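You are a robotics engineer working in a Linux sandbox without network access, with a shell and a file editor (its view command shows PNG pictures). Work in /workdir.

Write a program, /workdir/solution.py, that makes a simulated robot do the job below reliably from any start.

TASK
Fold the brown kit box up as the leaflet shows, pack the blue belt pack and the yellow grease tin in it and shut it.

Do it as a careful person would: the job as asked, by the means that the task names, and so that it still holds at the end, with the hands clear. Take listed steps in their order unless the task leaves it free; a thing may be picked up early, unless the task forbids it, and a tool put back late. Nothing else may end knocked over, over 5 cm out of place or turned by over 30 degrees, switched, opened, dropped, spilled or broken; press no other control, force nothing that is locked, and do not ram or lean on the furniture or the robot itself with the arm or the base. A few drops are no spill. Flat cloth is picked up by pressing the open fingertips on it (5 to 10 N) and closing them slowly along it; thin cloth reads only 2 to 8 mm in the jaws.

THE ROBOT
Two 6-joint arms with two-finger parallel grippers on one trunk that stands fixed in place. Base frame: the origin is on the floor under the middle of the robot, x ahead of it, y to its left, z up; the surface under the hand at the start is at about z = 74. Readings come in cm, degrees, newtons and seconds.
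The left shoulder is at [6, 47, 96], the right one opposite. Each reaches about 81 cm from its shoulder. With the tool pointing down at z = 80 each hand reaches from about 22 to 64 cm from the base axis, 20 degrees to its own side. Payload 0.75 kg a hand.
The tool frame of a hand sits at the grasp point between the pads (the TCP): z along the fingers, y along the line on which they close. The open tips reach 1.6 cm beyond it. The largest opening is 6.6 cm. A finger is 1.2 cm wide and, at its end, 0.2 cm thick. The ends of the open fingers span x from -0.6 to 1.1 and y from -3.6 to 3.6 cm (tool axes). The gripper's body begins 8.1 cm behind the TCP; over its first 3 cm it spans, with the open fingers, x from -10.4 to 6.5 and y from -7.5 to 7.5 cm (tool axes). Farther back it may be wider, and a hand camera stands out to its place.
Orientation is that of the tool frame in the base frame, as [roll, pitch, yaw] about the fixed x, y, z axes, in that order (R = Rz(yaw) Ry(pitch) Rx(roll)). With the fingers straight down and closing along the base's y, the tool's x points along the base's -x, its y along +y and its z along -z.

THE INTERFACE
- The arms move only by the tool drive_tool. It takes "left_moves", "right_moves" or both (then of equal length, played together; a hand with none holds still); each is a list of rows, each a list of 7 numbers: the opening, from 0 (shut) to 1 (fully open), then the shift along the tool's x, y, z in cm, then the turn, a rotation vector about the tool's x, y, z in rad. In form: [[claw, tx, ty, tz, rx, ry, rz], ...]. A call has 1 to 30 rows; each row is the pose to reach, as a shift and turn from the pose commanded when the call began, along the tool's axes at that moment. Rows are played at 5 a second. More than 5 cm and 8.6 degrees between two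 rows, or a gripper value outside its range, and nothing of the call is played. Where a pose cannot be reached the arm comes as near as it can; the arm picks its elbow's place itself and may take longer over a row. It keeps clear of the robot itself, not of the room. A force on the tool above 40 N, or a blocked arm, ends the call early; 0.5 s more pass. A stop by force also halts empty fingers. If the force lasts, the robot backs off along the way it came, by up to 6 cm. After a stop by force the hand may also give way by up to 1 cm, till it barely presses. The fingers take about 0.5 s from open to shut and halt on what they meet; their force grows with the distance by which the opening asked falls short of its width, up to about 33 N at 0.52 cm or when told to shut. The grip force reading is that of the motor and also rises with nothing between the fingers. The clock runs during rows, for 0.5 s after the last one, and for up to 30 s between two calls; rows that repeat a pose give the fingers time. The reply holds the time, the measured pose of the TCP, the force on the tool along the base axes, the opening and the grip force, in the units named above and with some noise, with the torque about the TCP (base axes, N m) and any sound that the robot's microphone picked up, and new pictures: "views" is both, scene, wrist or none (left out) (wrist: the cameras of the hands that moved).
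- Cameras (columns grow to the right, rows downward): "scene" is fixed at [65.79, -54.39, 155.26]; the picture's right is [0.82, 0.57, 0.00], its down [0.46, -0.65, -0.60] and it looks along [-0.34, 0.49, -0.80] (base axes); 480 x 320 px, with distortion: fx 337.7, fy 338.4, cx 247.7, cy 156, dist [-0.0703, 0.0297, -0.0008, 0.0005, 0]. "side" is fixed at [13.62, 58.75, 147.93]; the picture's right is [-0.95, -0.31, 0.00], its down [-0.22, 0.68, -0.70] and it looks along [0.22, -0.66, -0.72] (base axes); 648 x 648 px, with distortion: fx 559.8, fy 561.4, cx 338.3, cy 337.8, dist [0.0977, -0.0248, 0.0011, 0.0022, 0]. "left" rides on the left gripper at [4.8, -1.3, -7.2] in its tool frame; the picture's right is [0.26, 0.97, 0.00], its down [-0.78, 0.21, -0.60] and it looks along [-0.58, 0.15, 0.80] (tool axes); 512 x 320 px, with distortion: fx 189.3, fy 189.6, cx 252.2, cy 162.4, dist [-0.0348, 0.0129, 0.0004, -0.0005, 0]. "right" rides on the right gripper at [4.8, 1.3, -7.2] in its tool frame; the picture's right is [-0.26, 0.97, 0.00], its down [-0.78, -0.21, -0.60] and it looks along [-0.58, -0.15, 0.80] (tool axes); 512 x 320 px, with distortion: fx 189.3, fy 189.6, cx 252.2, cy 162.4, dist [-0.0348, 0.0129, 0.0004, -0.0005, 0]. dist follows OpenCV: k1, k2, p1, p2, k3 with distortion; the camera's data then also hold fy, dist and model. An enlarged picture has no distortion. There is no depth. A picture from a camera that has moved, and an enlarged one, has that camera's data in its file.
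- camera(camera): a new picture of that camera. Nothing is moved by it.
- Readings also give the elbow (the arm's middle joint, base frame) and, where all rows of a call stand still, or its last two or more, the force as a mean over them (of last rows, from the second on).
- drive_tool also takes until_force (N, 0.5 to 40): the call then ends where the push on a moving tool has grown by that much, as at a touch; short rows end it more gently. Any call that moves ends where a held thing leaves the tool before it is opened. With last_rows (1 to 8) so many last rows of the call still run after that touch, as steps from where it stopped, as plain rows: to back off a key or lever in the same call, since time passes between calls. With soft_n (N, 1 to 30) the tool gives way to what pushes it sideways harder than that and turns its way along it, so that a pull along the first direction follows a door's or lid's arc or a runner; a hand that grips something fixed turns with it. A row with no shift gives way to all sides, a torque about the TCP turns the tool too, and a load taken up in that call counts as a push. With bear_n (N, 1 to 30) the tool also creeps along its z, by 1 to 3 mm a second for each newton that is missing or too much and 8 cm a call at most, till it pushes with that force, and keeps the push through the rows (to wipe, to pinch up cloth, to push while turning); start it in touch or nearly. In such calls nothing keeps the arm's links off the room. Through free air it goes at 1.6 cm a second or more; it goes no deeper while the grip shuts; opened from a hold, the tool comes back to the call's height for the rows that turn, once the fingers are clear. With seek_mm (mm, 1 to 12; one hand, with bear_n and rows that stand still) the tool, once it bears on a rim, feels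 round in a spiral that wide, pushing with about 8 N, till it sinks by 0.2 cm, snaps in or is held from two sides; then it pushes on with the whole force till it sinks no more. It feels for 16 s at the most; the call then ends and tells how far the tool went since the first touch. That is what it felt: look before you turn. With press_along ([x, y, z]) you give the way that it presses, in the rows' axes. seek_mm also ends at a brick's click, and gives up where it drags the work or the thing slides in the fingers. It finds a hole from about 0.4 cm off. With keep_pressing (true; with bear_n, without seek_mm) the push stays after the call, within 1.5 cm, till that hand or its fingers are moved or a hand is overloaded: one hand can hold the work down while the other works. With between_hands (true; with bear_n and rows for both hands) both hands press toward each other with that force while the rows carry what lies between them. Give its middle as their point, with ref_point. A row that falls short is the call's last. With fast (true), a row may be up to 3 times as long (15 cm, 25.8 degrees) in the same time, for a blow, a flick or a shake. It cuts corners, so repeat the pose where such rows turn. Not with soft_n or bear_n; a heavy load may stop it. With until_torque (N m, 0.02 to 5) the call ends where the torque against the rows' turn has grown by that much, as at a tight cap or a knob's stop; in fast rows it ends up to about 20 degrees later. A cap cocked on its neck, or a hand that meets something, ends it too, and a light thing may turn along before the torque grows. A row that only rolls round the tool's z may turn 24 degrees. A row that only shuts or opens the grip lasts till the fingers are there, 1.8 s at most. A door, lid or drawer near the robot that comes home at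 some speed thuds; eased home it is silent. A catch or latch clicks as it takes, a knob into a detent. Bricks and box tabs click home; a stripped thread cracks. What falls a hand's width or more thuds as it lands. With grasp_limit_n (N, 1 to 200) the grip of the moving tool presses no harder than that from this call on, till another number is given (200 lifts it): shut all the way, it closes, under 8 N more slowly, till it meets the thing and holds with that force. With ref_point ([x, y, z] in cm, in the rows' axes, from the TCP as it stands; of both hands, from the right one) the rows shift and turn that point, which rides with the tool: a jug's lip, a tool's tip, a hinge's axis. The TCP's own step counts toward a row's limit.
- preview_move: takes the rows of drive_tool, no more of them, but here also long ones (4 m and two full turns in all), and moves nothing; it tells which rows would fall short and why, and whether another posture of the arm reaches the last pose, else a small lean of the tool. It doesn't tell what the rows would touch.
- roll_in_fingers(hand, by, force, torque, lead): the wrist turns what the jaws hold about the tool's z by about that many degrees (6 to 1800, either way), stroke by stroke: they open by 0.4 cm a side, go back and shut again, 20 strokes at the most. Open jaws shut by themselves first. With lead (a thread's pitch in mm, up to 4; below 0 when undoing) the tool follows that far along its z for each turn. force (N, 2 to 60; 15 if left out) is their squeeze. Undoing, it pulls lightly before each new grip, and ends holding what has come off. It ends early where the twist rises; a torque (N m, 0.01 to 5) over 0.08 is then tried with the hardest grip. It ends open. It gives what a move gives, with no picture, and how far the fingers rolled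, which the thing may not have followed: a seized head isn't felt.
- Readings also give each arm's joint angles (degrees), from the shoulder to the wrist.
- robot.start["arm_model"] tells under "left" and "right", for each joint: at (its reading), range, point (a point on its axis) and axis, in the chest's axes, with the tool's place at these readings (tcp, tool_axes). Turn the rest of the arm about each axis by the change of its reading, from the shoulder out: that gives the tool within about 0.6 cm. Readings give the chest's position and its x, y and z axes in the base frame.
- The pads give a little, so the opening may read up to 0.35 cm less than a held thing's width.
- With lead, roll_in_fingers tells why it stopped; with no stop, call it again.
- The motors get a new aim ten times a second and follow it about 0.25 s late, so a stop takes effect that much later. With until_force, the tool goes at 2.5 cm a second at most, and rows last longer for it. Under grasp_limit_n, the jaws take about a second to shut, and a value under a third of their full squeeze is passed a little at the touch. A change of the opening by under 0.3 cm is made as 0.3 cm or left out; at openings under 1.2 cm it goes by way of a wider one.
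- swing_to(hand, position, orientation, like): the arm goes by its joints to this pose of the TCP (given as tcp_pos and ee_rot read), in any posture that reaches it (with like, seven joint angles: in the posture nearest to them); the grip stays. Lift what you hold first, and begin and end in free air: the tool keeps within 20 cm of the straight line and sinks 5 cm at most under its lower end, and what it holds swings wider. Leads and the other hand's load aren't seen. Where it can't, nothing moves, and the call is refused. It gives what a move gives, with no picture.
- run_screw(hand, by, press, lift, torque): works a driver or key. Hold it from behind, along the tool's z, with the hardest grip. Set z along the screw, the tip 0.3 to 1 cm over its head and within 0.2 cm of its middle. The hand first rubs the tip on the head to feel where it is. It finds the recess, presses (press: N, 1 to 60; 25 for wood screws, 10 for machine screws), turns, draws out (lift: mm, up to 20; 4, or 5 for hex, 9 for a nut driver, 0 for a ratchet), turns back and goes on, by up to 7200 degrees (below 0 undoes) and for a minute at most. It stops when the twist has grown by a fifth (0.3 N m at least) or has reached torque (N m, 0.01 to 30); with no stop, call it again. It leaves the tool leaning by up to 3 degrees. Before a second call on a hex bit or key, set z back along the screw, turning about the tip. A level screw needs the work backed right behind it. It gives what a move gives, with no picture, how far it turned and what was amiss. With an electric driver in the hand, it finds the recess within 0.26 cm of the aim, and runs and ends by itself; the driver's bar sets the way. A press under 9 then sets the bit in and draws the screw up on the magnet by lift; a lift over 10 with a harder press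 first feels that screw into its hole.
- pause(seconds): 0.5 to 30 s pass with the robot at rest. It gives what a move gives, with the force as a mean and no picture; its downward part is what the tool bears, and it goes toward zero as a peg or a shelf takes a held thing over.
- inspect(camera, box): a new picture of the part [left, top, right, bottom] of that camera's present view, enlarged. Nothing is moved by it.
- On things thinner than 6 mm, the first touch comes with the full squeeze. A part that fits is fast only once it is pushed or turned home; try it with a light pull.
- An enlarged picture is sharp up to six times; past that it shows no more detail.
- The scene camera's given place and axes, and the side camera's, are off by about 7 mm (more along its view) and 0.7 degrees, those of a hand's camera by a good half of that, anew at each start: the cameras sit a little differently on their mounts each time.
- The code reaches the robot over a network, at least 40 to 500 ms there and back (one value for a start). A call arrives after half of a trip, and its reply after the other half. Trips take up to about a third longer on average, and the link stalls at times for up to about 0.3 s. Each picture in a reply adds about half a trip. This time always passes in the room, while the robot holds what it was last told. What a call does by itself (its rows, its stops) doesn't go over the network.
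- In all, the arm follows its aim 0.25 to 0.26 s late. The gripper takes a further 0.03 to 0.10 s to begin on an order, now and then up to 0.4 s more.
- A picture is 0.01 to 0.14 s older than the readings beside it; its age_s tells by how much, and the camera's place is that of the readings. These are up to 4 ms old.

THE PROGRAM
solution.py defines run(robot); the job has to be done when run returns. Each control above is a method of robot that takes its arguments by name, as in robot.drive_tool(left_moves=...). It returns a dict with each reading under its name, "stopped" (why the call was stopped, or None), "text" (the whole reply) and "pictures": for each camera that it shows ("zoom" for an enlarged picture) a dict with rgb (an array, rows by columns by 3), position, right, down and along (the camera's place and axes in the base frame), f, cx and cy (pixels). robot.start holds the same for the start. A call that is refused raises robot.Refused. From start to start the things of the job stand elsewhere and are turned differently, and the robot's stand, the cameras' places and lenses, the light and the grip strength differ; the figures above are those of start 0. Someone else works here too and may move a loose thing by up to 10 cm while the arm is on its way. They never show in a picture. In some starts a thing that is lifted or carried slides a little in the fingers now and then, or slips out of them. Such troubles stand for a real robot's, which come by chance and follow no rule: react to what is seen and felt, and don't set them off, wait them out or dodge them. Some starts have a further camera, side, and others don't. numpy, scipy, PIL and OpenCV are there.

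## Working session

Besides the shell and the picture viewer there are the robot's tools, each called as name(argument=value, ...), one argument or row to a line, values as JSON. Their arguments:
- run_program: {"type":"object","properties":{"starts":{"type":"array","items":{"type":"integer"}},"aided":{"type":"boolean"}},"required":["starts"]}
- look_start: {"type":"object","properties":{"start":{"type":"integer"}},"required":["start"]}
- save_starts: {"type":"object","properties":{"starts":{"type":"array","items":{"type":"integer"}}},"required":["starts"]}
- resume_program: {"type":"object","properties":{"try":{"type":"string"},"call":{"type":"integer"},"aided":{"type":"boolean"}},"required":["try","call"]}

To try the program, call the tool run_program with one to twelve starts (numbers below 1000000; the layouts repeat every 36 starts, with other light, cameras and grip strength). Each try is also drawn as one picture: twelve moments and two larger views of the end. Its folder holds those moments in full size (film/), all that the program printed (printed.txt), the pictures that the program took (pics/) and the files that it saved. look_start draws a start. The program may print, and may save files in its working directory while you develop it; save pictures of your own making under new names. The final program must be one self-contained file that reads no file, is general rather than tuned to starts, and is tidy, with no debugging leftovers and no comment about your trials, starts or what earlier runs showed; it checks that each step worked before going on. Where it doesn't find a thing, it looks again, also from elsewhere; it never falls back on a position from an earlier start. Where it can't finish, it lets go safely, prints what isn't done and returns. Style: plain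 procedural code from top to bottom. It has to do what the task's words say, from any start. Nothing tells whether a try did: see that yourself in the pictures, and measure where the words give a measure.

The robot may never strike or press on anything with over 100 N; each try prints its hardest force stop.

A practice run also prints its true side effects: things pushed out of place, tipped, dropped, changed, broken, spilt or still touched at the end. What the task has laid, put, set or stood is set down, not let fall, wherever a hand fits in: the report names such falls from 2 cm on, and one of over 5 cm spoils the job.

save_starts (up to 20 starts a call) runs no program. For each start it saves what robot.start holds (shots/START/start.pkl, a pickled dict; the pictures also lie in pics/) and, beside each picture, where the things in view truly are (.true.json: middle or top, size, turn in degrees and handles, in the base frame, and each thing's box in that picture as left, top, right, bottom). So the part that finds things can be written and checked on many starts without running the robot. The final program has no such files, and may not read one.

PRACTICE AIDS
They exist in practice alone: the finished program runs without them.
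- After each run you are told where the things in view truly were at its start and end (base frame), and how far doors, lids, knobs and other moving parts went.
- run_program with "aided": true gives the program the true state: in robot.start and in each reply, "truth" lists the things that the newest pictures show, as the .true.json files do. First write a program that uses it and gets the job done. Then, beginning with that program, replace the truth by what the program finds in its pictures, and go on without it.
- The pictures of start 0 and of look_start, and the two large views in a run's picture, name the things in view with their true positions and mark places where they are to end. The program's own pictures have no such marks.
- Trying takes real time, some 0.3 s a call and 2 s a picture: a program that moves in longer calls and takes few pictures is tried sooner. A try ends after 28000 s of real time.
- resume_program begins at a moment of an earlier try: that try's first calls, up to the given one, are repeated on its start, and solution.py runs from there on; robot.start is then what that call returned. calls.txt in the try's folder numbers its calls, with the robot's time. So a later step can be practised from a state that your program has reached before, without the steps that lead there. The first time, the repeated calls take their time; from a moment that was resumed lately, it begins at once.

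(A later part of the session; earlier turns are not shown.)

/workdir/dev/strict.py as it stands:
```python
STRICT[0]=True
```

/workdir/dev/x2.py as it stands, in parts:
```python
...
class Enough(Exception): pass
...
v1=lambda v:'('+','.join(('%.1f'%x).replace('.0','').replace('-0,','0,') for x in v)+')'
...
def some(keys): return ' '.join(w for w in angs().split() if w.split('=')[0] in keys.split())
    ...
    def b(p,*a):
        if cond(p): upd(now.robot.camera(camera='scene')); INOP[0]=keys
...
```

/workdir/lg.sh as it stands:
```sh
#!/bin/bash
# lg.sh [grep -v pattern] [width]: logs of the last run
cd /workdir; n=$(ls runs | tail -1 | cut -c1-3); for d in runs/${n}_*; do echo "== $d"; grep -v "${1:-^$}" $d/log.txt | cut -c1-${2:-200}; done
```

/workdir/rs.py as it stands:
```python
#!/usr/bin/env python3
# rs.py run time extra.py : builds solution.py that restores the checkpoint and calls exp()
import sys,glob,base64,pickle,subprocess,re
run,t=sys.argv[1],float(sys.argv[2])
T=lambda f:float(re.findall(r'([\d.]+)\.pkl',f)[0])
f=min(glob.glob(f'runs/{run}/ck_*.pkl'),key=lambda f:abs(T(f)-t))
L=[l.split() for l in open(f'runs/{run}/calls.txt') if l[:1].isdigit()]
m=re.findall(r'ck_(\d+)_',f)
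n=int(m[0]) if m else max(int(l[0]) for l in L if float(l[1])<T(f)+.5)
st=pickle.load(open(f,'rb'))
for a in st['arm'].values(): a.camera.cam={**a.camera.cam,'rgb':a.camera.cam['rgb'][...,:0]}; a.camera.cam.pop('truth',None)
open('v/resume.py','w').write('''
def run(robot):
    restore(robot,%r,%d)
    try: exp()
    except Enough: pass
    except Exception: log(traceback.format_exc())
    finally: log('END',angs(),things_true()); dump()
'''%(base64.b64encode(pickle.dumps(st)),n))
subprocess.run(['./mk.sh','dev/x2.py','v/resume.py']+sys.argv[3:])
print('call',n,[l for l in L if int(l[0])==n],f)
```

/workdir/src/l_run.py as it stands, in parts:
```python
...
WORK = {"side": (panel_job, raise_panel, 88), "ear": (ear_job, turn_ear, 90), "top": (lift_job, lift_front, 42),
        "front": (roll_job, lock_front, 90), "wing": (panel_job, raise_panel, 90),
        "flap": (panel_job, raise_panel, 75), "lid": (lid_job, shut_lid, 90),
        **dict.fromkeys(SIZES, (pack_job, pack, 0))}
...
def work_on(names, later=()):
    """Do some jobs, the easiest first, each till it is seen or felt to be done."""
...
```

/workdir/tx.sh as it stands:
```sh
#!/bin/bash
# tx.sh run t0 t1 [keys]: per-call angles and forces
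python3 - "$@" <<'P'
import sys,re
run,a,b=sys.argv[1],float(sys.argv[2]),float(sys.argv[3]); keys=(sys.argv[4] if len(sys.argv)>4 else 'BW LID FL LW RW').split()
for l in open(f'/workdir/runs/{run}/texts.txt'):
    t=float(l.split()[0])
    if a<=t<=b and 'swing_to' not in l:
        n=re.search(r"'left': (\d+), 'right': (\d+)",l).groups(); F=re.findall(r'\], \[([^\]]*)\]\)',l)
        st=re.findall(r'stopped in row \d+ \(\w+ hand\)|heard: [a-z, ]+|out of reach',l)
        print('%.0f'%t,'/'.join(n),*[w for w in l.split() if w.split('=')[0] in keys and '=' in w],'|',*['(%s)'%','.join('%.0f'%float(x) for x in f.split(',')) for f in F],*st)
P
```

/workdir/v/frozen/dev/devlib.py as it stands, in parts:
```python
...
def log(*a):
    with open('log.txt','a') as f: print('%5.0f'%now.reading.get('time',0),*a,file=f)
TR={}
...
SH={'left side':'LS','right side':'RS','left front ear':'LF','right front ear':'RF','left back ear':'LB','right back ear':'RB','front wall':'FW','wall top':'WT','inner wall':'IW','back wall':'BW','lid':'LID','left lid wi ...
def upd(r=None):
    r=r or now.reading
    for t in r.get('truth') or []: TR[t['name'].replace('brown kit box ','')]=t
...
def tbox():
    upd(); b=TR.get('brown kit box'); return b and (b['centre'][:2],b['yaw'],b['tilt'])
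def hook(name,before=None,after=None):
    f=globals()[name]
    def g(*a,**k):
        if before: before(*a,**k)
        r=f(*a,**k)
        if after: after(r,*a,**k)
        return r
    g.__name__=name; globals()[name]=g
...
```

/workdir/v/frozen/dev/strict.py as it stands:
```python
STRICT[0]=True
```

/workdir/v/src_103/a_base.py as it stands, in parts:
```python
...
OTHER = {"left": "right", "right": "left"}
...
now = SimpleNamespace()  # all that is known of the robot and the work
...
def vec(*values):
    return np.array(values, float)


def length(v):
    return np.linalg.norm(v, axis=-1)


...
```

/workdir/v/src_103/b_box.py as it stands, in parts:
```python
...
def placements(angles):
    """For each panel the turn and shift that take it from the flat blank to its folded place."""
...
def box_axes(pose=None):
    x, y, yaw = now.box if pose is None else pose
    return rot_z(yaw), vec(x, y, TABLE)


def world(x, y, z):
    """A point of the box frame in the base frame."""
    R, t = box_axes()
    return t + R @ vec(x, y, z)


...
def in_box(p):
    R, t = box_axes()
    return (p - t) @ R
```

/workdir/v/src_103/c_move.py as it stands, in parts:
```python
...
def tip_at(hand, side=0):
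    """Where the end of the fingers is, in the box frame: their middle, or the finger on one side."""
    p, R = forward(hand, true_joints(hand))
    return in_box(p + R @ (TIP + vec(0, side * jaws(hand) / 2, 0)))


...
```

```bash
cd /workdir && cat dev/devlib.py; cat > dev/y97.py <<'E'
def tr(k): return TR[[n for n,s in SH.items() if s==k][0]]['now']
def report(tag,hand):
    upd(); b=tbox(); ang={**now.angles,'back':tr('BW'),'lid':tr('LID'),'flap':tr('FL')}; guide=OTHER[hand]
    P=placements(ang); A,t=P['flap']; R0,t0=box_axes((*b[0],np.radians(b[1])))
    T=lambda h,s=0:(world(*tip_at(h,s))-t0)@R0
    p=T(guide); loc=A.T@(p-t)-vec(0,27.25,0); f=sorted([T(hand,1),T(hand,-1)],key=lambda p:p[1])
    A,t=P['lid']; l2=A.T@(f[0]-t)-vec(0,12.96,0)
    log('  ',tag,'th %.0f'%(tr('BW')+tr('LID')-90),some('BW FL'),'g',v1(p[1:]),'d %.1f off %.1f'%(loc[1],-loc[2]),'| f1',v1(f[1][1:]),'f2',v1(f[0][1:]),'r %.1f off %.1f'%(l2[1],-l2[2]),'F %.0f'%length(now.arm[hand].push),'e',v1(in_box(t0)[:2]),'%.1f'%((b[1]-np.degrees(now.box[2])+180)%360-180),TR['brown kit box'].get('tilt'),TR['brown kit box']['centre'][2])
G=[None]
def _pl(r,paths,*a,**k):
    if G[0]: report('+'.join(h[0] for h in paths),G[0])
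hook('play',after=_pl)
_sl=shut_lid
def shut_lid(plan):
    G[0]=plan.hand
    try: _sl(plan)
    finally: G[0]=None
WORK['lid']=(lid_job,shut_lid,90)
def exp():
    upd(now.robot.camera(camera='scene'))
    work_on(['lid'])
E
ls runs/106_start38/ | grep ck_ | sort -t_ -k2 -n | tail -8; ./rs.py 106_start38 981 dev/y97.py dev/strict.py
```

```text
import pickle, time, os
np.set_printoptions(precision=2, suppress=True, linewidth=220)
def log(*a):
    with open('log.txt','a') as f: print('%5.0f'%now.reading.get('time',0),*a,file=f)
TR={}
KEY={'left side':('side',-1),'right side':('side',1),'left front ear':('ear',-1,-1),'right front ear':('ear',1,-1),'left back ear':('ear',-1,1),'right back ear':('ear',1,1),'front wall':'front','wall top':'top','inner wall':'inner','back wall':'back','lid':'lid','left lid wing':('wing',-1),'right lid wing':('wing',1),'lid flap':'flap'}
SH={'left side':'LS','right side':'RS','left front ear':'LF','right front ear':'RF','left back ear':'LB','right back ear':'RB','front wall':'FW','wall top':'WT','inner wall':'IW','back wall':'BW','lid':'LID','left lid wing':'LW','right lid wing':'RW','lid flap':'FL'}
def upd(r=None):
    r=r or now.reading
    for t in r.get('truth') or []: TR[t['name'].replace('brown kit box ','')]=t
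def angs():
    upd(); return ' '.join(f"{s}={TR[n]['now']:.0f}" for n,s in SH.items() if n in TR and abs(TR[n]['now'])>0.9)
def mine():
    return ' '.join(f"{s}={now.angles[KEY[n]]:.0f}" for n,s in SH.items() if abs(now.angles[KEY[n]])>0.9)
def deg(p): return vec(p[0],p[1],np.degrees(p[2]))
def tbox():
    upd(); b=TR.get('brown kit box'); return b and (b['centre'][:2],b['yaw'],b['tilt'])
def hook(name,before=None,after=None):
    f=globals()[name]
    def g(*a,**k):
        if before: before(*a,**k)
        r=f(*a,**k)
        if after: after(r,*a,**k)
        return r
    g.__name__=name; globals()[name]=g
SHOTS=[]
def _develop(r,hand,cam): SHOTS.append((hand,cam,{h:now.arm[h].q.copy() for h in HANDS},{h:now.arm[h].grip for h in HANDS},now.box.copy(),dict(now.angles),{h:(now.arm[h].offset,now.arm[h].camera.error) for h in HANDS})); r.n=len(SHOTS)-1
hook('develop',after=_develop)
def _cal(r,fits): pass
hook('calibrate',after=_cal)
def dump():
    pickle.dump((SHOTS,TR),open('data.pkl','wb'))
ck_377_938.pkl
ck_382_952.pkl
ck_384_956.pkl
ck_386_959.pkl
ck_392_981.pkl
ck_425_1054.pkl
ck_433_1067.pkl
ck_456_1123.pkl
call 392 [['392', '981.4', 's', 'camera']] runs/106_start38/ck_392_981.pkl
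```

resume_program(
  try="106_start38",
  call=392,
  aided=true,
)

```text
start 38: the program ran to its end; ended at 1051 s after 30 calls; force stops 0; side effects: kit box flap is still touched; picture: runs/107_start38/film.png
truly, at the start (base frame, cm): brown kit box middle [26.0, 0.8, 74.1], turned 20.0 degrees; blue belt pack middle [38.1, -39.3, 75.0], turned -76.0 degrees; brown kit box inside top [25.9, 1.0, 74.3], turned 20.0 degrees; yellow grease tin middle [33.4, -27.2, 75.0], turned 11.0 degrees; brown kit box right side middle [37.1, 4.7, 74.1], turned to -0.0 degrees (shut 90.0, open 0.0); brown kit box right front ear middle [40.5, -4.9, 74.1], turned to -0.0 degrees (shut 90.0, open 0.0); brown kit box front wall middle [29.4, -8.9, 74.1], turned to -0.0 degrees (shut 90.0, open 0.0); brown kit box right back ear middle [33.7, 14.4, 74.1], turned to 0.0 degrees (shut 90.0, open 0.0); brown kit box wall top middle [30.4, -11.8, 74.1], turned to -0.0 degrees (shut 90.0, open 0.0); brown kit box back wall middle [22.5, 10.5, 74.1], turned to -0.0 degrees (shut 90.0, open 0.0); brown kit box inner wall middle [31.4, -14.5, 74.1], turned to -0.0 degrees (shut 90.0, open 0.0); brown kit box left side middle [14.8, -3.2, 74.1], turned to -0.0 degrees (shut 90.0, open 0.0); brown kit box left front ear middle [18.3, -12.8, 74.1], turned to -0.0 degrees (shut 90.0, open 0.0); brown kit box right lid wing middle [29.2, 23.7, 74.1], turned to 0.0 degrees (shut 90.0, open 0.0); leaflet middle [64.7, -1.2, 87.3], turned -78.0 degrees; brown kit box lid middle [19.2, 19.8, 74.1], turned to -0.0 degrees (shut 90.0, open 0.0)
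truly, at the end (base frame, cm): brown kit box middle [30.6, 2.5, 74.1], turned -16.0 degrees; blue belt pack middle [27.1, 4.0, 75.3], turned 72.0 degrees; brown kit box inside top [30.6, 2.7, 74.3], turned -16.0 degrees; yellow grease tin middle [34.1, 2.4, 75.3], turned -3.0 degrees; brown kit box lid flap middle [35.8, 20.1, 91.0], turned to 72.9 degrees (shut 90.0, open 0.0); brown kit box left lid wing middle [26.2, 18.7, 84.8], turned to 88.0 degrees (shut 90.0, open 0.0); brown kit box lid middle [35.0, 17.7, 83.4], turned to 18.1 degrees (shut 90.0, open 0.0); brown kit box right lid wing middle [43.0, 13.8, 84.8], turned to 89.4 degrees (shut 90.0, open 0.0); brown kit box left back ear middle [26.6, 11.2, 76.8], turned to 90.9 degrees (shut 90.0, open 0.0); brown kit box back wall middle [33.3, 11.9, 75.8], turned to 38.2 degrees (shut 90.0, open 0.0); brown kit box right back ear middle [38.6, 7.7, 76.8], turned to 90.6 degrees (shut 90.0, open 0.0); brown kit box left side middle [21.8, 5.1, 76.8], turned to 89.2 degrees (shut 90.0, open 0.0); brown kit box right side middle [39.4, -0.1, 76.8], turned to 89.7 degrees (shut 90.0, open 0.0); brown kit box left front ear middle [22.5, -2.8, 76.8], turned to 89.6 degrees (shut 90.0, open 0.0); brown kit box wall top middle [28.5, -4.6, 79.5], turned to 89.7 degrees (shut 90.0, open 0.0); brown kit box inner wall middle [28.6, -4.2, 76.8], turned to 89.6 degrees (shut 90.0, open 0.0)
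truly, parts that move: brown kit box right side turns from 90 (shut) to 0 (open) degrees: -0 at the start, -0 to 160.8 on the way, 89.7 at the end; brown kit box right front ear turns from 90 (shut) to 0 (open) degrees: -0 at the start, -77.4 to 172 on the way, 89.6 at the end; brown kit box front wall turns from 90 (shut) to 0 (open) degrees: -0 at the start, -0.1 to 90.5 on the way, 89.5 at the end; brown kit box right back ear turns from 90 (shut) to 0 (open) degrees: 0 at the start, -77.4 to 172 on the way, 90.6 at the end; brown kit box wall top turns from 90 (shut) to 0 (open) degrees: -0 at the start, -0.2 to 97.1 on the way, 89.7 at the end; brown kit box back wall turns from 90 (shut) to 0 (open) degrees: -0 at the start, -0.6 to 90.5 on the way, 38.2 at the end; brown kit box inner wall turns from 90 (shut) to 0 (open) degrees: -0 at the start, -0 to 108.1 on the way, 89.6 at the end; brown kit box left side turns from 90 (shut) to 0 (open) degrees: -0 at the start, -0 to 160.8 on the way, 89.2 at the end
```

```bash
cd /workdir && ./lg.sh '^$' 220
```

```text
== runs/107_start38
  981 PLAN lid l 0.6 (0,32.2) (-0,-0.7) 0 hold (0,-6.9) (-0.4,0.7)
  995    l th -69 BW=21 FL=67 g (-7.1,6) d -2.5 off -33.1 | f1 (31.9,1.6) f2 (31.9,1.6) r 17.8 off 7.2 F 0 e (-0.5,0.3) 1.0 0 74.1
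 1006    l th 13 BW=90 FL=67 g (-7,5.9) d 8.8 off -15.5 | f1 (11.1,4.6) f2 (6.7,9.5) r 4.1 off -0.1 F 2 e (-0.5,0.3) 1.0 0 74.2
 1008    l th 41 BW=90 FL=67 g (-6.5,5.7) d 7.7 off -8.7 | f1 (8.9,4.1) f2 (4.6,9) r 4.6 off -0.1 F 2 e (-0.5,-0.3) 1.0 2 74.3
 1013    r th -6 BW=64 FL=67 g (-4.9,14.8) d 12.2 off -11.9 | f1 (14.9,4.2) f2 (10.6,9.1) r 4.3 off -0.0 F 2 e (-0.5,-7.1) 1.0 0 74.1
 1015    l th -9 BW=61 FL=67 g (-4,14.9) d 11.7 off -12.4 | f1 (16.1,4.3) f2 (10.8,8.3) r 3.6 off -0.1 F 2 e (-0.5,-8.1) 1.0 0 74.1
 1020    r th -9 BW=61 FL=67 g (3,8.9) d 2.7 off -13.7 | f1 (16.1,4.4) f2 (10.9,8.4) r 3.6 off -0.0 F 2 e (-0.5,-8.2) 1.0 0 74.1
 1022    l+r th -10 BW=60 FL=67 g (3.3,8.1) d 2.0 off -14.4 | f1 (16.5,4.2) f2 (11,7.9) r 3.2 off -0.0 F 2 e (-0.5,-8.5) 1.0 0 74.1
 1023    l+r th -8 BW=62 FL=67 g (3.2,7.3) d 1.6 off -14.7 | f1 (16.5,4.4) f2 (10.8,7.7) r 2.9 off 0.1 F 2 e (-0.5,-8.5) 1.0 0 74.1
 1025    l+r th -5 BW=64 FL=67 g (2.8,6.7) d 1.6 off -15.2 | f1 (16.6,4.3) f2 (10.7,7.3) r 2.4 off 0.3 F 2 e (-0.5,-8.5) 1.0 0 74.1
 1027    l+r th -2 BW=66 FL=67 g (2.1,6.6) d 2.0 off -15.1 | f1 (16.5,4.3) f2 (10.5,6.9) r 1.9 off 0.4 F 2 e (-0.5,-8.5) 1.0 0 74.1
 1030    r th -2 BW=66 FL=67 g (-3.2,9.3) d 7.9 off -15.0 | f1 (16.5,4.3) f2 (10.4,6.9) r 1.9 off 0.4 F 2 e (-0.5,-8.5) 1.0 0 74.1
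 1034    l th 6 BW=73 FL=67 g (-3.2,9.3) d 7.4 off -13.1 | f1 (16.8,4) f2 (10.3,5.3) r 0.0 off 0.9 F 4 e (-0.5,-8.5) 1.0 0 74.1
 1040    l th -1 BW=73 FL=67 g (-4.7,9.4) d 8.8 off -15.2 | f1 (27,16.4) f2 (20.5,17.8) r 12.7 off 11.0 F 0 e (-0.6,-7) 1.0 0 74.1
 1044    r th -30 BW=44 FL=67 g (-38.9,24.5) d 41.3 off -40.9 | f1 (26.9,16.5) f2 (20.5,17.9) r 16.7 off 0.8 F 0 e (-0.6,-7) 1.0 0 74.1
 1046    l th -30 BW=44 FL=67 g (-39.1,24.6) d 41.4 off -41.0 | f1 (32.8,24.6) f2 (26.5,24.7) r 25.6 off 2.7 F 0 e (-0.6,-7) 1.0 0 74.1
 1050    l th -34 BW=38 FL=73 g (-37.4,24.5) d 43.3 off -38.5 | f1 (24.8,14.1) f2 (19.1,16.6) r 14.9 off -1.4 F 0 e (0.3,-9) 3.0 0 74.1
 1050 FAILED lid LS=89/90 RS=90/90 LF=0/90 RF=90/90 LB=91/89 RB=91/91 FW=90/90 WT=90/90 IW=90/90 BW=38/37 LID=18/19 LW=88/99 RW=89/89 FL=73/59 (31,2,-17) e(0.2,-0.6,-1.5)
 1050 END LS=89 RS=90 RF=90 LB=91 RB=91 FW=90 WT=90 IW=90 BW=38 LID=18 LW=88 RW=89 FL=73 [([27.1, 4.0, 75.3], 72.0, 0), ([34.1, 2.4, 75.3], -3.0, 0)]
```

```bash
cd /workdir && ./rs.py 106_start38 938 dev/y97.py dev/strict.py
```

```text
call 377 [['377', '938.4', 's', 'camera']] runs/106_start38/ck_377_938.pkl
```

resume_program(
  try="106_start38",
  call=377,
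  aided=true,
)

```text
start 38: the program ran to its end; ended at 1056 s after 52 calls; force stops 0; side effects: none; picture: runs/108_start38/film.png
truly, at the start (base frame, cm): brown kit box middle [26.0, 0.8, 74.1], turned 20.0 degrees; blue belt pack middle [38.1, -39.3, 75.0], turned -76.0 degrees; brown kit box inside top [25.9, 1.0, 74.3], turned 20.0 degrees; yellow grease tin middle [33.4, -27.2, 75.0], turned 11.0 degrees; brown kit box right side middle [37.1, 4.7, 74.1], turned to -0.0 degrees (shut 90.0, open 0.0); brown kit box right front ear middle [40.5, -4.9, 74.1], turned to -0.0 degrees (shut 90.0, open 0.0); brown kit box front wall middle [29.4, -8.9, 74.1], turned to -0.0 degrees (shut 90.0, open 0.0); brown kit box right back ear middle [33.7, 14.4, 74.1], turned to 0.0 degrees (shut 90.0, open 0.0); brown kit box wall top middle [30.4, -11.8, 74.1], turned to -0.0 degrees (shut 90.0, open 0.0); brown kit box back wall middle [22.5, 10.5, 74.1], turned to -0.0 degrees (shut 90.0, open 0.0); brown kit box inner wall middle [31.4, -14.5, 74.1], turned to -0.0 degrees (shut 90.0, open 0.0); brown kit box left side middle [14.8, -3.2, 74.1], turned to -0.0 degrees (shut 90.0, open 0.0); brown kit box left front ear middle [18.3, -12.8, 74.1], turned to -0.0 degrees (shut 90.0, open 0.0); brown kit box right lid wing middle [29.2, 23.7, 74.1], turned to 0.0 degrees (shut 90.0, open 0.0); leaflet middle [64.7, -1.2, 87.3], turned -78.0 degrees; brown kit box lid middle [19.2, 19.8, 74.1], turned to -0.0 degrees (shut 90.0, open 0.0)
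truly, at the end (base frame, cm): brown kit box middle [33.5, 11.0, 74.1], turned -14.0 degrees; blue belt pack middle [29.8, 11.7, 75.3], turned 74.0 degrees; brown kit box inside top [33.5, 11.1, 74.3], turned -14.0 degrees; yellow grease tin middle [36.8, 10.1, 75.3], turned -2.0 degrees; brown kit box left lid wing middle [27.1, 21.4, 85.4], turned to 87.9 degrees (shut 90.0, open 0.0); brown kit box lid flap middle [35.8, 20.2, 94.5], turned to 7.7 degrees (shut 90.0, open 0.0); brown kit box lid middle [36.1, 21.2, 85.2], turned to 46.8 degrees (shut 90.0, open 0.0); brown kit box left back ear middle [29.3, 19.6, 76.8], turned to 89.0 degrees (shut 90.0, open 0.0); brown kit box back wall middle [35.8, 20.1, 76.1], turned to 48.0 degrees (shut 90.0, open 0.0); brown kit box right lid wing middle [44.1, 17.1, 85.4], turned to 88.6 degrees (shut 90.0, open 0.0); brown kit box left side middle [24.6, 13.2, 76.8], turned to 89.2 degrees (shut 90.0, open 0.0); brown kit box right back ear middle [41.3, 16.5, 76.8], turned to 89.4 degrees (shut 90.0, open 0.0); brown kit box left front ear middle [25.6, 5.4, 76.8], turned to 89.6 degrees (shut 90.0, open 0.0); brown kit box wall top middle [31.7, 3.8, 79.5], turned to 88.5 degrees (shut 90.0, open 0.0); brown kit box right side middle [42.4, 8.7, 76.8], turned to 89.6 degrees (shut 90.0, open 0.0); brown kit box inner wall middle [31.8, 4.2, 76.9], turned to 90.8 degrees (shut 90.0, open 0.0)
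truly, parts that move: brown kit box right side turns from 90 (shut) to 0 (open) degrees: -0 at the start, -0 to 160.8 on the way, 89.6 at the end; brown kit box right front ear turns from 90 (shut) to 0 (open) degrees: -0 at the start, -77.4 to 172 on the way, 89.9 at the end; brown kit box front wall turns from 90 (shut) to 0 (open) degrees: -0 at the start, -0.1 to 90.5 on the way, 89.5 at the end; brown kit box right back ear turns from 90 (shut) to 0 (open) degrees: 0 at the start, -77.4 to 172 on the way, 89.4 at the end; brown kit box wall top turns from 90 (shut) to 0 (open) degrees: -0 at the start, -0.2 to 97.1 on the way, 88.5 at the end; brown kit box back wall turns from 90 (shut) to 0 (open) degrees: -0 at the start, -0.6 to 90.5 on the way, 48 at the end; brown kit box inner wall turns from 90 (shut) to 0 (open) degrees: -0 at the start, -0 to 108.1 on the way, 90.8 at the end; brown kit box left side turns from 90 (shut) to 0 (open) degrees: -0 at the start, -0 to 160.8 on the way, 89.2 at the end
```

```bash
cd /workdir && ./lg.sh '^$' 220 | tail -34
```

```text
  983    l th -68 BW=22 FL=67 g (-6.7,5.8) d -2.3 off -32.7 | f1 (29,15.6) f2 (22.9,17.1) r 15.2 off -10.2 F 0 e (-0.5,-0.1) 0.8 0 74.2
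  983   lift LS=89 RS=90 RF=90 LB=91 RB=90 FW=89 WT=88 IW=92 BW=22 LW=88 RW=90 FL=67 | LS=90 RS=90 LF=90 RF=90 LB=89 RB=91 FW=90 WT=90 IW=90 BW=21 LID=1 LW=100 RW=89 FL=67
  986    l th -68 BW=22 FL=67 g (-6.7,5.8) d -2.3 off -32.7 | f1 (32,1.7) f2 (32,1.7) r 17.9 off 7.4 F 0 e (-0.5,0.3) 1.2 0 74.2
  996    l th 13 BW=90 FL=67 g (-6.7,5.8) d 8.6 off -15.5 | f1 (11.2,4.7) f2 (6.8,9.6) r 4.2 off -0.0 F 2 e (-0.5,0.3) 1.2 0 74.2
  998    l th 46 BW=90 FL=67 g (-6.8,5.7) d 7.6 off -7.5 | f1 (8.4,4.3) f2 (4,9.2) r 5.2 off 0.0 F 2 e (-0.5,0.3) 1.2 1 74.3
 1004    r th 42 BW=90 FL=67 g (-11.3,15.1) d 9.2 off 1.8 | f1 (8.8,4.3) f2 (4.4,9.3) r 5.0 off 0.0 F 2 e (-0.6,-0.7) 0.2 0 74.1
 1005    l th 49 BW=90 FL=67 g (-10.9,15.1) d 6.7 off 3.6 | f1 (9.2,4.7) f2 (4,8.7) r 4.9 off -0.0 F 2 e (-0.6,-1.2) 0.2 0 74.1
 1006    l th 50 BW=90 FL=67 g (-10.7,15.1) d 6.2 off 3.7 | f1 (9.2,4.7) f2 (4,8.7) r 4.8 off 0.0 F 5 e (-0.6,-1.3) 0.2 0 74.1
 1011    r th 51 BW=90 FL=128 g (-3.9,8.8) d 5.7 off 0.2 | f1 (9.2,4.7) f2 (3.9,8.7) r 4.9 off 0.1 F 5 e (-0.6,-1.3) 0.2 0 74.1
 1013    l+r th 54 BW=89 FL=129 g (-3.8,8.1) d 5.7 off 0.2 | f1 (9.3,4.8) f2 (3.9,8.5) r 4.9 off 0.1 F 2 e (-0.6,-1.3) 0.2 0 74.1
 1014    l th 54 BW=89 FL=130 g (-3.9,8) d 5.7 off 0.2 | f1 (9.3,4.8) f2 (3.8,8.5) r 4.9 off 0.0 F 5 e (-0.5,-1.3) 0.2 0 74.1
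 1015    l th 55 BW=90 FL=130 g (-3.9,8) d 5.7 off 0.2 | f1 (9.3,4.8) f2 (3.8,8.5) r 4.9 off 0.0 F 8 e (-0.5,-1.3) 0.2 0 74.1
 1016    l th 55 BW=90 FL=131 g (-3.9,7.9) d 5.7 off 0.2 | f1 (9.1,4.7) f2 (3.7,8.4) r 4.9 off 0.0 F 11 e (-0.5,-1.3) 0.2 0 74.1
 1018    l+r th 59 BW=89 FL=130 g (-4.2,7.1) d 5.7 off 0.4 | f1 (9.2,4.8) f2 (3.6,8.1) r 5.0 off 0.0 F 2 e (-0.6,-1.3) 0.2 0 74.1
 1019    l th 59 BW=89 FL=130 g (-4.2,7.1) d 5.7 off 0.4 | f1 (9.2,4.8) f2 (3.6,8.1) r 4.9 off 0.0 F 6 e (-0.6,-1.3) 0.2 0 74.1
 1020    l th 59 BW=90 FL=131 g (-4.2,7) d 5.7 off 0.4 | f1 (9.1,4.8) f2 (3.4,8.1) r 5.0 off 0.0 F 8 e (-0.6,-1.3) 0.2 0 74.1
 1021    l th 60 BW=90 FL=131 g (-4.3,6.9) d 5.7 off 0.4 | f1 (9,4.8) f2 (3.4,8.1) r 5.0 off 0.0 F 11 e (-0.5,-1.2) 0.2 0 74.1
 1022    l+r th 62 BW=90 FL=128 g (-4.6,6.4) d 5.7 off 0.4 | f1 (9.1,4.9) f2 (3.3,7.9) r 5.0 off -0.0 F 2 e (-0.5,-1.2) 0.2 0 74.1
 1024    l th 62 BW=90 FL=128 g (-4.6,6.4) d 5.7 off 0.4 | f1 (9.1,4.9) f2 (3.3,7.9) r 5.0 off 0.0 F 6 e (-0.5,-1.2) 0.2 0 74.1
 1024    l th 63 BW=90 FL=128 g (-4.7,6.3) d 5.7 off 0.4 | f1 (9.1,4.9) f2 (3.2,7.9) r 5.0 off -0.0 F 8 e (-0.5,-1.2) 0.2 0 74.1
 1026    l th 63 BW=90 FL=127 g (-4.6,6.3) d 5.7 off 0.3 | f1 (9.2,4.9) f2 (3.3,7.9) r 4.9 off 0.0 F 12 e (-0.5,-1.3) 0.2 0 74.1
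 1027    l+r th 64 BW=90 FL=119 g (-5.4,5.9) d 5.7 off 0.2 | f1 (9.3,5.1) f2 (3.3,7.8) r 4.9 off 0.0 F 2 e (-0.5,-1.3) 0.2 0 74.1
 1028    l th 64 BW=90 FL=118 g (-5.4,5.9) d 5.7 off 0.2 | f1 (9.3,5.1) f2 (3.3,7.8) r 4.9 off 0.0 F 6 e (-0.5,-1.3) 0.2 0 74.1
 1029    l th 64 BW=90 FL=118 g (-5.4,5.9) d 5.7 off 0.2 | f1 (9.3,5.1) f2 (3.2,7.8) r 4.9 off 0.0 F 8 e (-0.5,-1.3) 0.2 0 74.1
 1030    l th 64 BW=90 FL=118 g (-5.4,5.9) d 5.7 off 0.2 | f1 (9.3,5.1) f2 (3.2,7.8) r 4.9 off 0.0 F 11 e (-0.5,-1.3) 0.2 0 74.1
 1034    r th 66 BW=90 FL=43 g (-10.4,9.1) d 5.3 off -0.6 | f1 (9.2,5) f2 (3.2,7.6) r 4.9 off 0.0 F 11 e (-0.5,-1.3) 0.2 0 74.1
 1037    l th 85 BW=90 FL=-34 g (-10.8,8.9) d 4.6 off -1.2 | f1 (9.2,4.7) f2 (2.7,6.2) r 5.0 off 0.1 F 4 e (-0.4,-1.2) 0.2 0 74.1
 1038    l th 89 BW=89 FL=-12 g (-10.8,9.1) d 4.8 off 2.2 | f1 (9.3,4.4) f2 (2.9,5.8) r 4.9 off 0.1 F 7 e (-0.4,-1.2) 0.2 0 74.1
 1044    l th 78 BW=87 FL=5 g (-10.8,9.2) d 4.9 off -0.1 | f1 (21.1,16.6) f2 (14.7,18) r -3.9 off 13.6 F 0 e (-0.5,-1.1) 0.2 0 74.1
 1049    r th 3 BW=47 FL=8 g (-46.4,24.6) d 16.8 off -54.9 | f1 (20.1,16.7) f2 (13.7,18.1) r 14.0 off 3.0 F 0 e (0.3,-0.1) 5.2 0 74.1
 1050    l th 3 BW=47 FL=8 g (-46.5,24.6) d 16.9 off -55.0 | f1 (26.6,24.6) f2 (20.3,24.6) r 20.1 off 9.9 F 0 e (0.3,-0.1) 5.2 0 74.1
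 1055    l th 5 BW=48 FL=8 g (-46.6,24.6) d 18.3 off -54.1 | f1 (16.3,14.2) f2 (10.4,16.7) r 12.6 off 0.1 F 0 e (0.3,-0.1) 5.2 0 74.1
 1055 FAILED lid LS=89/90 RS=90/90 LF=0/90 RF=90/90 LB=89/89 RB=89/91 FW=90/90 WT=88/90 IW=91/90 BW=48/83 LID=47/76 LW=88/100 RW=89/89 FL=8/67 (35,13,-15) e(1.2,2.2,-0.8)
 1055 END LS=89 RS=90 RF=90 LB=89 RB=89 FW=90 WT=88 IW=91 BW=48 LID=47 LW=88 RW=89 FL=8 [([29.8, 11.7, 75.3], 74.0, 0), ([36.8, 10.1, 75.3], -2.0, 0)]
```

```bash
cd /workdir && ./tx.sh 106_start49 1026 1170 "BW LID FL" | awk '{k=$3 $4 $5; if (k!=p) print; p=k}'; echo; ./tx.sh 106_start94 1302 1380 "BW LID FL"| awk '{k=$3 $4 $5; if (k!=p) print; p=k}'; echo; ./tx.sh 106_start72 1224 1304 "BW LID FL"| awk '{k=$3 $4 $5; if (k!=p) print; p=k}'; echo;  ./tx.sh 106_start49 1294 1470 "BW LID FL"| awk '{k=$3 $4 $5; if (k!=p) print; p=k}'
```

```text
1034 0/29 BW=52 LID=52 FL=13 | (2,-1,1) (1,0,2)
1046 13/0 BW=85 LID=49 FL=13 | (0,2,-4) (0,-0,12)
1048 7/0 BW=82 LID=59 FL=13 | (1,0,-4) (1,-1,9)
1053 0/23 BW=81 LID=58 FL=13 | (0,1,-3) (-1,0,-4)
1055 6/0 BW=84 LID=65 FL=13 | (-1,1,-2) (0,1,-4)
1060 0/21 BW=87 LID=85 FL=24 | (2,3,-1) (-6,-10,4)
1062 6/6 BW=87 LID=86 FL=24 | (-3,7,3) (-1,-3,3)
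1064 6/6 BW=87 LID=89 FL=24 | (-4,7,2) (1,-1,4)
1066 6/6 BW=89 LID=89 FL=16 | (-5,8,2) (0,1,3)
1067 6/6 BW=90 LID=87 FL=16 | (-4,6,2) (4,4,-3)
1071 0/13 BW=90 LID=82 FL=17 | (-3,6,2) (3,3,-4)
1074 13/0 BW=90 LID=88 FL=12 | (-4,10,6) (4,2,-4)
1075 2/0 BW=90 LID=88 FL=8 | (-3,6,10) (2,2,-4)
1076 2/0 BW=90 LID=88 FL=4 | (-3,8,14) (2,3,-4)
1077 2/0 BW=90 LID=88 FL=3 | (-3,8,16) (2,2,-4)
1084 30/0 BW=52 LID=53 FL=13 | (6,-6,0) (3,2,-3)
1112 21/0 BW=52 LID=53 FL=18 | (1,-1,2) (-1,-1,14)
1118 23/0 LID=13 FL=64 | (-5,4,5) (-1,-1,14)
1121 13/0 LID=16 FL=75 | (-0,2,-3) (1,0,2)
1123 7/0 LID=13 FL=66 | (-0,2,-3) (1,-0,1)
1128 0/23 LID=14 FL=66 | (1,1,-2) (-2,0,-4)
1130 6/0 LID=19 FL=62 | (-0,1,-3) (-1,-0,-4)
1134 0/17 LID=20 FL=62 | (0,1,-4) (-2,-4,2)
1136 6/6 LID=21 FL=59 | (-4,6,2) (1,1,2)
1138 6/6 LID=22 FL=59 | (-3,6,1) (0,1,2)
1140 6/6 LID=23 FL=58 | (-3,5,2) (0,1,3)
1142 6/6 BW=1 LID=23 FL=53 | (-5,6,1) (4,3,-4)
1145 0/13 BW=2 LID=23 FL=52 | (-5,6,2) (4,2,-5)

1304 6/0 BW=48 LID=48 FL=6 | (5,-2,2) (2,3,1)
1321 13/0 BW=52 LID=48 FL=6 | (-1,2,-4) (-2,-3,9)
1323 7/0 BW=70 LID=53 FL=6 | (0,1,-4) (-1,-2,10)
1330 6/0 BW=69 LID=56 FL=6 | (-1,4,1) (1,1,-5)
1331 2/0 BW=70 LID=56 FL=6 | (2,2,2) (0,2,-3)
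1357 0/13 BW=71 LID=56 FL=6 | (-2,3,4) (5,4,-4)
1360 13/0 BW=59 LID=55 FL=6 | (-4,6,2) (4,5,-4)
1366 28/0 BW=59 LID=50 FL=6 | (4,-3,-0) (3,3,-3)
1371 0/18 BW=51 LID=50 FL=6 | (4,-3,-1) (4,3,1)

1226 0/7 BW=50 LID=49 FL=9 | (3,-2,-0) (4,1,1)
1242 0/13 BW=64 LID=49 FL=9 | (-0,3,7) (-1,-1,-3)
1244 0/7 BW=75 LID=55 FL=9 | (-0,0,6) (-0,-1,-3)
1249 23/0 BW=73 LID=56 FL=9 | (-1,1,-4) (0,-2,-3)
1251 0/6 BW=74 LID=56 FL=9 | (-1,0,-4) (-3,-3,1)
1258 21/0 BW=74 LID=56 FL=7 | (-5,5,1) (-0,-2,2)
1260 6/6 BW=75 LID=56 FL=4 | (1,-1,2) (-3,-4,3)
1262 0/2 BW=76 LID=56 FL=1 | (0,-1,3) (-0,-3,5)
1262 0/2 BW=76 LID=56 | (1,-0,2) (-1,-3,5)
1264 6/6 BW=77 LID=56 | (1,-1,2) (-6,-4,6)
1265 0/2 BW=78 LID=57 | (0,-1,3) (-2,-3,8)
1267 0/2 BW=78 LID=57 FL=-3 | (1,-0,2) (-2,-4,11)
1269 6/6 BW=80 LID=58 FL=-5 | (0,0,3) (-4,-5,13)
1270 0/2 BW=80 LID=58 FL=-10 | (0,0,3) (-4,-5,14)
1271 0/2 BW=81 LID=58 FL=-15 | (1,0,2) (-1,-3,15)
1272 0/2 BW=82 LID=59 FL=-21 | (-1,0,2) (1,-1,15)
1274 6/6 BW=83 LID=61 FL=-28 | (4,-4,-5) (-5,-5,8)
1275 0/2 BW=83 LID=62 FL=-33 | (4,-4,-6) (-4,-5,11)
1276 0/2 BW=83 LID=63 FL=-40 | (4,-3,-4) (-2,-4,11)
1277 0/2 BW=84 LID=65 FL=-47 | (4,-3,-6) (2,0,12)
1280 13/0 BW=86 LID=74 FL=-9 | (4,-4,-3) (1,0,5)
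1283 0/13 BW=87 LID=79 FL=-36 | (4,-4,-3) (-6,-6,9)
1284 0/2 BW=87 LID=82 FL=-43 | (3,-2,-3) (-5,-6,12)
1285 0/2 BW=87 LID=85 FL=-49 | (2,-1,-3) (-3,-4,14)
1286 0/2 BW=87 LID=88 FL=-61 | (3,-2,-2) (-2,-1,13)
1293 0/30 BW=87 LID=51 FL=-7 | (2,-2,-2) (7,6,-1)
1297 18/0 BW=51 LID=51 FL=-7 | (4,-3,2) (5,4,-1)

1294 14/0 BW=4 LID=19 FL=53 | (-3,7,-0) (-1,-1,-3)
1317 20/0 BW=4 LID=19 FL=52 | (1,-0,1) (-2,-2,15)
1320 12/0 BW=4 LID=7 FL=69 | (-0,-1,2) (-1,-1,15)
1327 30/0 BW=4 LID=32 FL=40 | (7,-6,-2) (-2,-3,16)
1333 26/0 BW=4 LID=21 FL=53 | (-1,-0,-4) (-0,1,14)
1352 30/0 BW=39 LID=47 FL=53 | (0,1,-3) (1,1,15)
1356 17/0 BW=54 LID=64 FL=52 | (-1,7,14) (-0,-1,16)
1358 8/0 BW=38 LID=44 FL=52 | (0,1,2) (0,0,2)
1366 6/0 BW=33 LID=43 FL=52 | (-0,1,-4) (2,2,-3)
1372 6/6 BW=32 LID=46 FL=52 | (0,0,-4) (0,2,3)
1374 6/6 BW=30 LID=51 FL=52 | (-1,1,-2) (1,2,1)
1376 6/6 BW=25 LID=60 FL=52 | (-2,2,-2) (4,5,-1)
1378 6/6 BW=21 LID=68 FL=52 | (-1,2,-0) (6,8,-3)
1379 2/0 BW=21 LID=69 FL=52 | (3,-0,-1) (6,6,-4)
1386 13/0 BW=3 LID=96 FL=52 | (-6,4,4) (4,5,-3)
1392 28/0 BW=15 LID=45 FL=52 | (-0,0,-4) (3,5,-2)
1420 14/0 BW=21 LID=45 FL=52 | (3,-2,-1) (0,-1,5)
1424 14/0 BW=21 LID=10 FL=38 | (-8,0,3) (-0,-2,5)
1427 13/0 LID=12 FL=72 | (0,2,-2) (-1,-1,2)
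1430 7/0 LID=12 FL=56 | (1,0,-3) (0,0,2)
1437 6/0 LID=16 FL=56 | (-1,0,-3) (3,3,-4)
1443 6/6 LID=17 FL=54 | (2,-1,-3) (1,1,2)
```

```bash
cd /workdir && sed -n 1,250p src/e_see.py
```

```text
# ---------------------------------------------------------------- pictures

def project(cam, points):
    """Pixels of points that are given in the camera's axes."""
    z = np.maximum(points[..., 2], 0.01)
    x, y = points[..., 0] / z, points[..., 1] / z
    k1, k2, p1, p2, k3 = cam["dist"]
    r2 = np.minimum(x * x + y * y, 3)
    k = 1 + r2 * (k1 + r2 * (k2 + r2 * k3))
    return np.stack([cam["f"] * (x * k + 2 * p1 * x * y + p2 * (r2 + 2 * x * x)) + cam["cx"],
                     cam["fy"] * (y * k + p1 * (r2 + 2 * y * y) + 2 * p2 * x * y) + cam["cy"]], -1)


def sample(image, pixels, order=1):
    return map_coordinates(image, [pixels[..., 1], pixels[..., 0]], order=order)


def given_pose(cam):
    return vec(*cam["position"]), np.column_stack([cam["right"], cam["down"], cam["along"]])


def note_camera(hand, cam):
    """Keep a hand camera's lens and its given place on the tool."""
    p, R = forward(hand, read_joints(hand))
    eye, axes = given_pose(cam)
    now.arm[hand].camera = SimpleNamespace(cam=cam, at=(eye - p) @ R, axes=R.T @ axes, error=np.zeros(6))


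def camera_pose(hand, q, error=None):
    camera = now.arm[hand].camera
    error = camera.error if error is None else error
    p, R = forward(hand, q)
    return p + R @ (camera.at + camera.axes @ error[:3]), R @ (camera.axes @ turn(error[3:]))


def past_fingers(hand, width):
    """Which pixels of a hand's camera look past its own fingers."""
    camera = now.arm[hand].camera
    clear = np.zeros(camera.cam["rgb"].shape[:2], np.uint8)
    clear[2:-2, 2:-2] = 1
    finger = np.vstack([grid((-0.9, 1.4), (-0.3, 0.6), (1.9,)), grid((-2.6, 2.6), (-0.3, 3.5), (-4.5,))])
    for side in (1, -1):
        pixels = project(camera.cam, ((finger + (0, width / 2, 0)) * (1, side, 1) - camera.at) @ camera.axes)
        cv2.fillConvexPoly(clear, cv2.convexHull(pixels.astype(np.int32)), 0)
    return clear


def develop(hand, cam):
    """A hand camera's picture in white balance, with how the arms stood when it was taken."""
    rgb = cv2.GaussianBlur(cam["rgb"].astype(np.float32), (0, 0), 0.7) + 8
    tint = np.log(rgb / rgb[..., 1:2])
    grey = (rgb[..., 1] > 55) & (np.abs(tint[..., 0] - tint[..., 2]) < 0.3)
    if grey.any():
        rgb /= np.exp(np.median(tint[grey], axis=0))
    camera, other = now.arm[hand].camera, now.arm[OTHER[hand]]
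    eye, axes = given_pose(cam)
    R = axes @ camera.axes.T
    return SimpleNamespace(hand=hand, cam=cam, q=inverse(hand, eye - R @ camera.at, R), rgb=rgb,
                           warmth=np.log(rgb[..., 0] / rgb[..., 2]), brown=rgb[..., 0] - rgb[..., 2],
                           clear=past_fingers(hand, jaws(hand)) * (rgb.max(-1) > 34),
                           beside=balls(OTHER[hand], other.q, other.grip))


def shoot(hand):
    return develop(hand, now.robot.camera(camera=hand)["pictures"][hand])


def viewpoint(shot):
    return camera_pose(shot.hand, shot.q + now.arm[shot.hand].offset)


def pixels_of(shot, points):
    eye, axes = viewpoint(shot)
    return project(shot.cam, (points - eye) @ axes)


def in_sight(eye, points, beside):
    """Which points are hidden neither by the other arm, nor by the robot's plate, nor by the leaflet."""
    rays = points - eye
    along = np.maximum(unit(rays) @ (beside - eye).T, 0)
    free = (length(beside - eye) ** 2 - along ** 2 > (RADII + 1) ** 2).all(-1)
    free &= (eye[0] + rays[..., 0] * (PLATE[1] - eye[2]) / rays[..., 2] > PLATE[0]) | (points[..., 2] > PLATE[1])
    return free & np.all([leaflet_gap(eye + k * rays) > 0 for k in (0.7, 0.85, 1)], 0)


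def cardness(shot, pixels):
    """From -1 where a picture is grey to 1 where it has the colour of card; 0 where it doesn't tell."""
    return sample(np.clip((shot.warmth - 0.22) / 0.12, -1, 1) * shot.clear, pixels)


# ---------------------------------------------------------------- seeing the box

REACH = 45  # outlines are drawn this far from the box's middle


def make_rim():
    """Points along the panels' edges: their panel, and their place on both faces, twice a little apart."""
    names, points = [], []
    for name, panel in PANELS.items():
        for a, b in zip(panel.outline, np.roll(panel.outline, -1, 0)):
            for t in np.arange(0.35, length(b - a) - 0.25, 0.5):
                p, ahead = a + unit(b - a) * t, a + unit(b - a) * (t + 0.05)
                if not (p[1] < -18.8 and 3.1 < abs(p[0]) < 7.1):  # the tabs stand out here
                    names.append(list(PANELS).index(name))
                    points.append([(*spot, z) for z in (0, CARD) for spot in (p, ahead)])
    return np.array(names), np.array(points)


RIM_PANEL, RIM = make_rim()


def folded(panels, points, angles):
    turns, shifts = (np.array(column)[panels] for column in zip(*placements(angles).values()))
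    return points @ np.swapaxes(turns, 1, 2) + shifts[:, None]


def shadow(eye, points):
    """The places on the table that lie behind points, seen from an eye; all in the box frame."""
    return eye[:2] + (points[..., :2] - eye[:2]) * eye[2] / np.maximum(eye[2] - points[..., 2:], 3)


def silhouette(eye, angles, cell):
    """A map of the table in the box frame, with 1 where the card hides it from an eye."""
    mask = np.zeros((int(2 * REACH / cell) + 1,) * 2, np.uint8)
    for name, (A, b) in placements(angles).items():
        corners = np.array([(*spot, z) for spot in PANELS[name].outline for z in (0, CARD)]) @ A.T + b
        cv2.fillConvexPoly(mask, cv2.convexHull((16 * (shadow(eye, corners) + REACH) / cell).astype(np.int32)), 1, 8, 4)
    return mask


def outline(eye, angles):
    """The rim points that an eye sees against the table: panel, place when flat, place now, and the way out."""
    placed = folded(RIM_PANEL, RIM, angles)
    spots, mask = shadow(eye, placed), silhouette(eye, angles, 0.1)
    across = unit((spots[:, 1] - spots[:, 0]) @ vec(0, 1, -1, 0).reshape(2, 2) + 1e-9)
    found = []
    for out in (across, -across):
        face = 2 * (np.sum((spots[:, 2] - spots[:, 0]) * out, -1) > 0)
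        each = np.arange(len(face))
        covered = [sample(mask, (spots[each, face] + d * out + REACH) / 0.1, 0) for d in (-0.7, -0.2, 0.2, 0.6, 1.1)]
        keep = (np.transpose(covered) == (1, 1, 0, 0, 0)).all(-1)
        found.append([column[keep] for column in (RIM_PANEL, RIM[each, face], placed[each, face], out)])
    return [np.concatenate(column) for column in zip(*found)]


def ground(shot, pose, cell, reach=REACH):
    """What a picture says of card on the table round a pose, as a map."""
    R, t = box_axes(pose)
    steps = np.arange(int(2 * reach / cell) + 1) * cell - reach
    points = grid(steps, steps, (0,))[:, (1, 0, 2)] @ R.T + t
    told = cardness(shot, pixels_of(shot, points)) * in_sight(viewpoint(shot)[0], points, shot.beside)
    return told.reshape(len(steps), -1).astype(np.float32)


def matches(shot, pose, turns, far):
    """How well the card's silhouette fits a picture for some turns, and shifts in cm up to far, from a pose."""
    told = ground(shot, (*pose[:2], 0), 1, REACH + far)
    scores = []
    for yaw in pose[2] + turns:
        R, t = box_axes((*pose[:2], yaw))
        mask = silhouette((viewpoint(shot)[0] - t) @ R, now.angles, 0.25).astype(np.float32)
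        mask = cv2.warpAffine(mask, cv2.getRotationMatrix2D((4 * REACH,) * 2, -np.degrees(yaw), 1), mask.shape)
        mask = cv2.blur(2 * mask - cv2.dilate(mask, np.ones((21, 21))), (4, 4))[::4, ::4]
        scores.append(cv2.matchTemplate(told, np.ascontiguousarray(mask), cv2.TM_CCORR))
    return np.array(scores)


def best_match(scores, pose, turns):
    k, row, column = np.unravel_index(scores.argmax(), scores.shape)
    far = scores.shape[1] // 2
    return pose + (column - far, row - far, turns[k])


def search(shot, pose, far):
    turns = np.radians(np.arange(-4, 5) * far / 3)
    return best_match(matches(shot, pose, turns, far), pose, turns)


def shapes(name):
    """The angles that a crease may have, together with those of the creases that bend along with it."""
    if name in ("front", "top"):
        return [rolled(*angles) for angles in grid(range(0, 91, 6), range(0, 181, 10))]
    if name == "back":
        return [{"back": back, "lid": lid} for back, lid in grid(range(0, 61, 6), range(0, 61, 6))]
    if name == "lid":  # it either sticks in the box, or springs up together with the back wall
        angles = np.vstack([grid((90,), range(54, 91, 6), (60, 90)), grid(range(36, 67, 6), range(18, 67, 6), (30, 60))])
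        return [dict(zip(("back", "lid", "flap"), shape)) for shape in angles]
    if name in SIDES:  # creasing a side levers its ears back
        return [{name: angle, **ears_of(name, ears)} for angle, ears in grid(range(0, 101, 4), range(0, -51, -10))]
    return [{name: angle} for angle in np.arange(-52.0 if name in EARS else 0.0, 112, 4)]


def guess_shape(shot, name, expected):
    """The shape in which the silhouette fits a picture best (in doubt, the one that is expected),
    and by how many square cm it fits better than with the first crease at quite another angle."""
    told, eye, options = ground(shot, now.box, 0.3), in_box(viewpoint(shot)[0]), shapes(name)
    angles, expected = np.array([list(shape.values()) for shape in options]), [expected[key] for key in options[0]]
    scores = 0.3 ** 2 * vec(*(np.sum(told * silhouette(eye, {**now.angles, **shape}, 0.3)) for shape in options))
    best = np.argmax(scores - np.abs(angles - expected) @ (0.04, 0.1, 0.1)[:len(expected)])
    rivals = (np.abs(angles[:, 0] - angles[best, 0]) > 25) & (angles[:, 0] <= max(expected[0], 50))
    return options[best], scores[best] - scores[rivals].max(initial=-np.inf)


def find_edges(shot, pixels, normals, reach):
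    """The nearest fall from brown to grey across each of some places in a picture, and whether there is one."""
    steps = np.arange(-reach - 1, reach + 1.01, 0.5)
    lines = pixels[:, None] + normals[:, None] * steps[:, None]
    profile = sample(shot.brown, lines)
    fall = profile[:, :-4] - profile[:, 4:]
    inside, outside = (cardness(shot, lines[:, 2:-2] + d * normals[:, None]) for d in (-2.5, 3))
    best = np.clip((fall * (inside > 0) * (outside < 0)).argmax(1), 1, fall.shape[1] - 2)
    before, peak, after = (fall[np.arange(len(best)), best + k] for k in (-1, 0, 1))
    fine = np.clip((before - after) / (2 * (before - 2 * peak + after) - 1e-6), -1, 1)
    edges = pixels + normals * (steps[best + 2] + fine / 2)[:, None]
    return edges, (peak > 5) & (cardness(shot, edges - 2.5 * normals) > 0) & (cardness(shot, edges + 3 * normals) < 0)


def fit_outline(shot, pose, doubt, loose=()):
    """Lay the card's outline on the edges in a picture, by a small motion of it and by bending loose creases."""
    R, t = box_axes(pose)
    eye, axes = viewpoint(shot)
    doubt = np.r_[doubt, np.full(len(loose), 4.0)]

    def bent(x):
        return {**now.angles, **{name: now.angles[name] + change for name, change in zip(loose, x[6:])}}

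    def pixels(x, points):
        return project(shot.cam, ((points @ turn(np.radians(x[3:6])).T + x[:3]) @ R.T + t - eye) @ axes)

    def misses(x):
        at = pixels(x, folded(panels[good], flat[good, None], bent(x))[:, 0])
        return np.r_[np.sum((at - edges[good]) * normals[good], -1), x / doubt]

    x = np.zeros(len(doubt))
    for reach in (12, 7, 4, 2.5):
        local_eye = ((eye - t) @ R - x[:3]) @ turn(np.radians(x[3:6]))
        panels, flat, points, out = outline(local_eye, bent(x))
        behind = shadow(local_eye, points)
        at, ahead = (pixels(x, np.c_[behind + d, np.zeros(len(out))]) for d in (0, out[:, ::-1] * (-0.05, 0.05)))
        normals = unit((ahead - at)[:, ::-1] * (1, -1) + 1e-9)
        normals *= np.sign(np.sum(normals * (pixels(x, np.c_[behind + 0.1 * out, np.zeros(len(out))]) - at), -1))[:, None]
        shown = sample(shot.clear, at + 4 * normals, 0) * sample(shot.clear, at - 3 * normals, 0) > 0
        shown &= in_sight(eye, points @ R.T + t, shot.beside)
        edges, good = find_edges(shot, at, normals, reach)
        good &= shown
        fit = least_squares(misses, x, loss="cauchy", f_scale=max(0.5, reach / 4), x_scale=doubt, xtol=1e-3, ftol=1e-4)
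        x = fit.x
    close = np.abs(fit.fun[:-len(x)]) < 1.2
    return SimpleNamespace(shot=shot, axes=R @ turn(np.radians(x[3:6])), origin=t + R @ x[:3], angles=bent(x),
```

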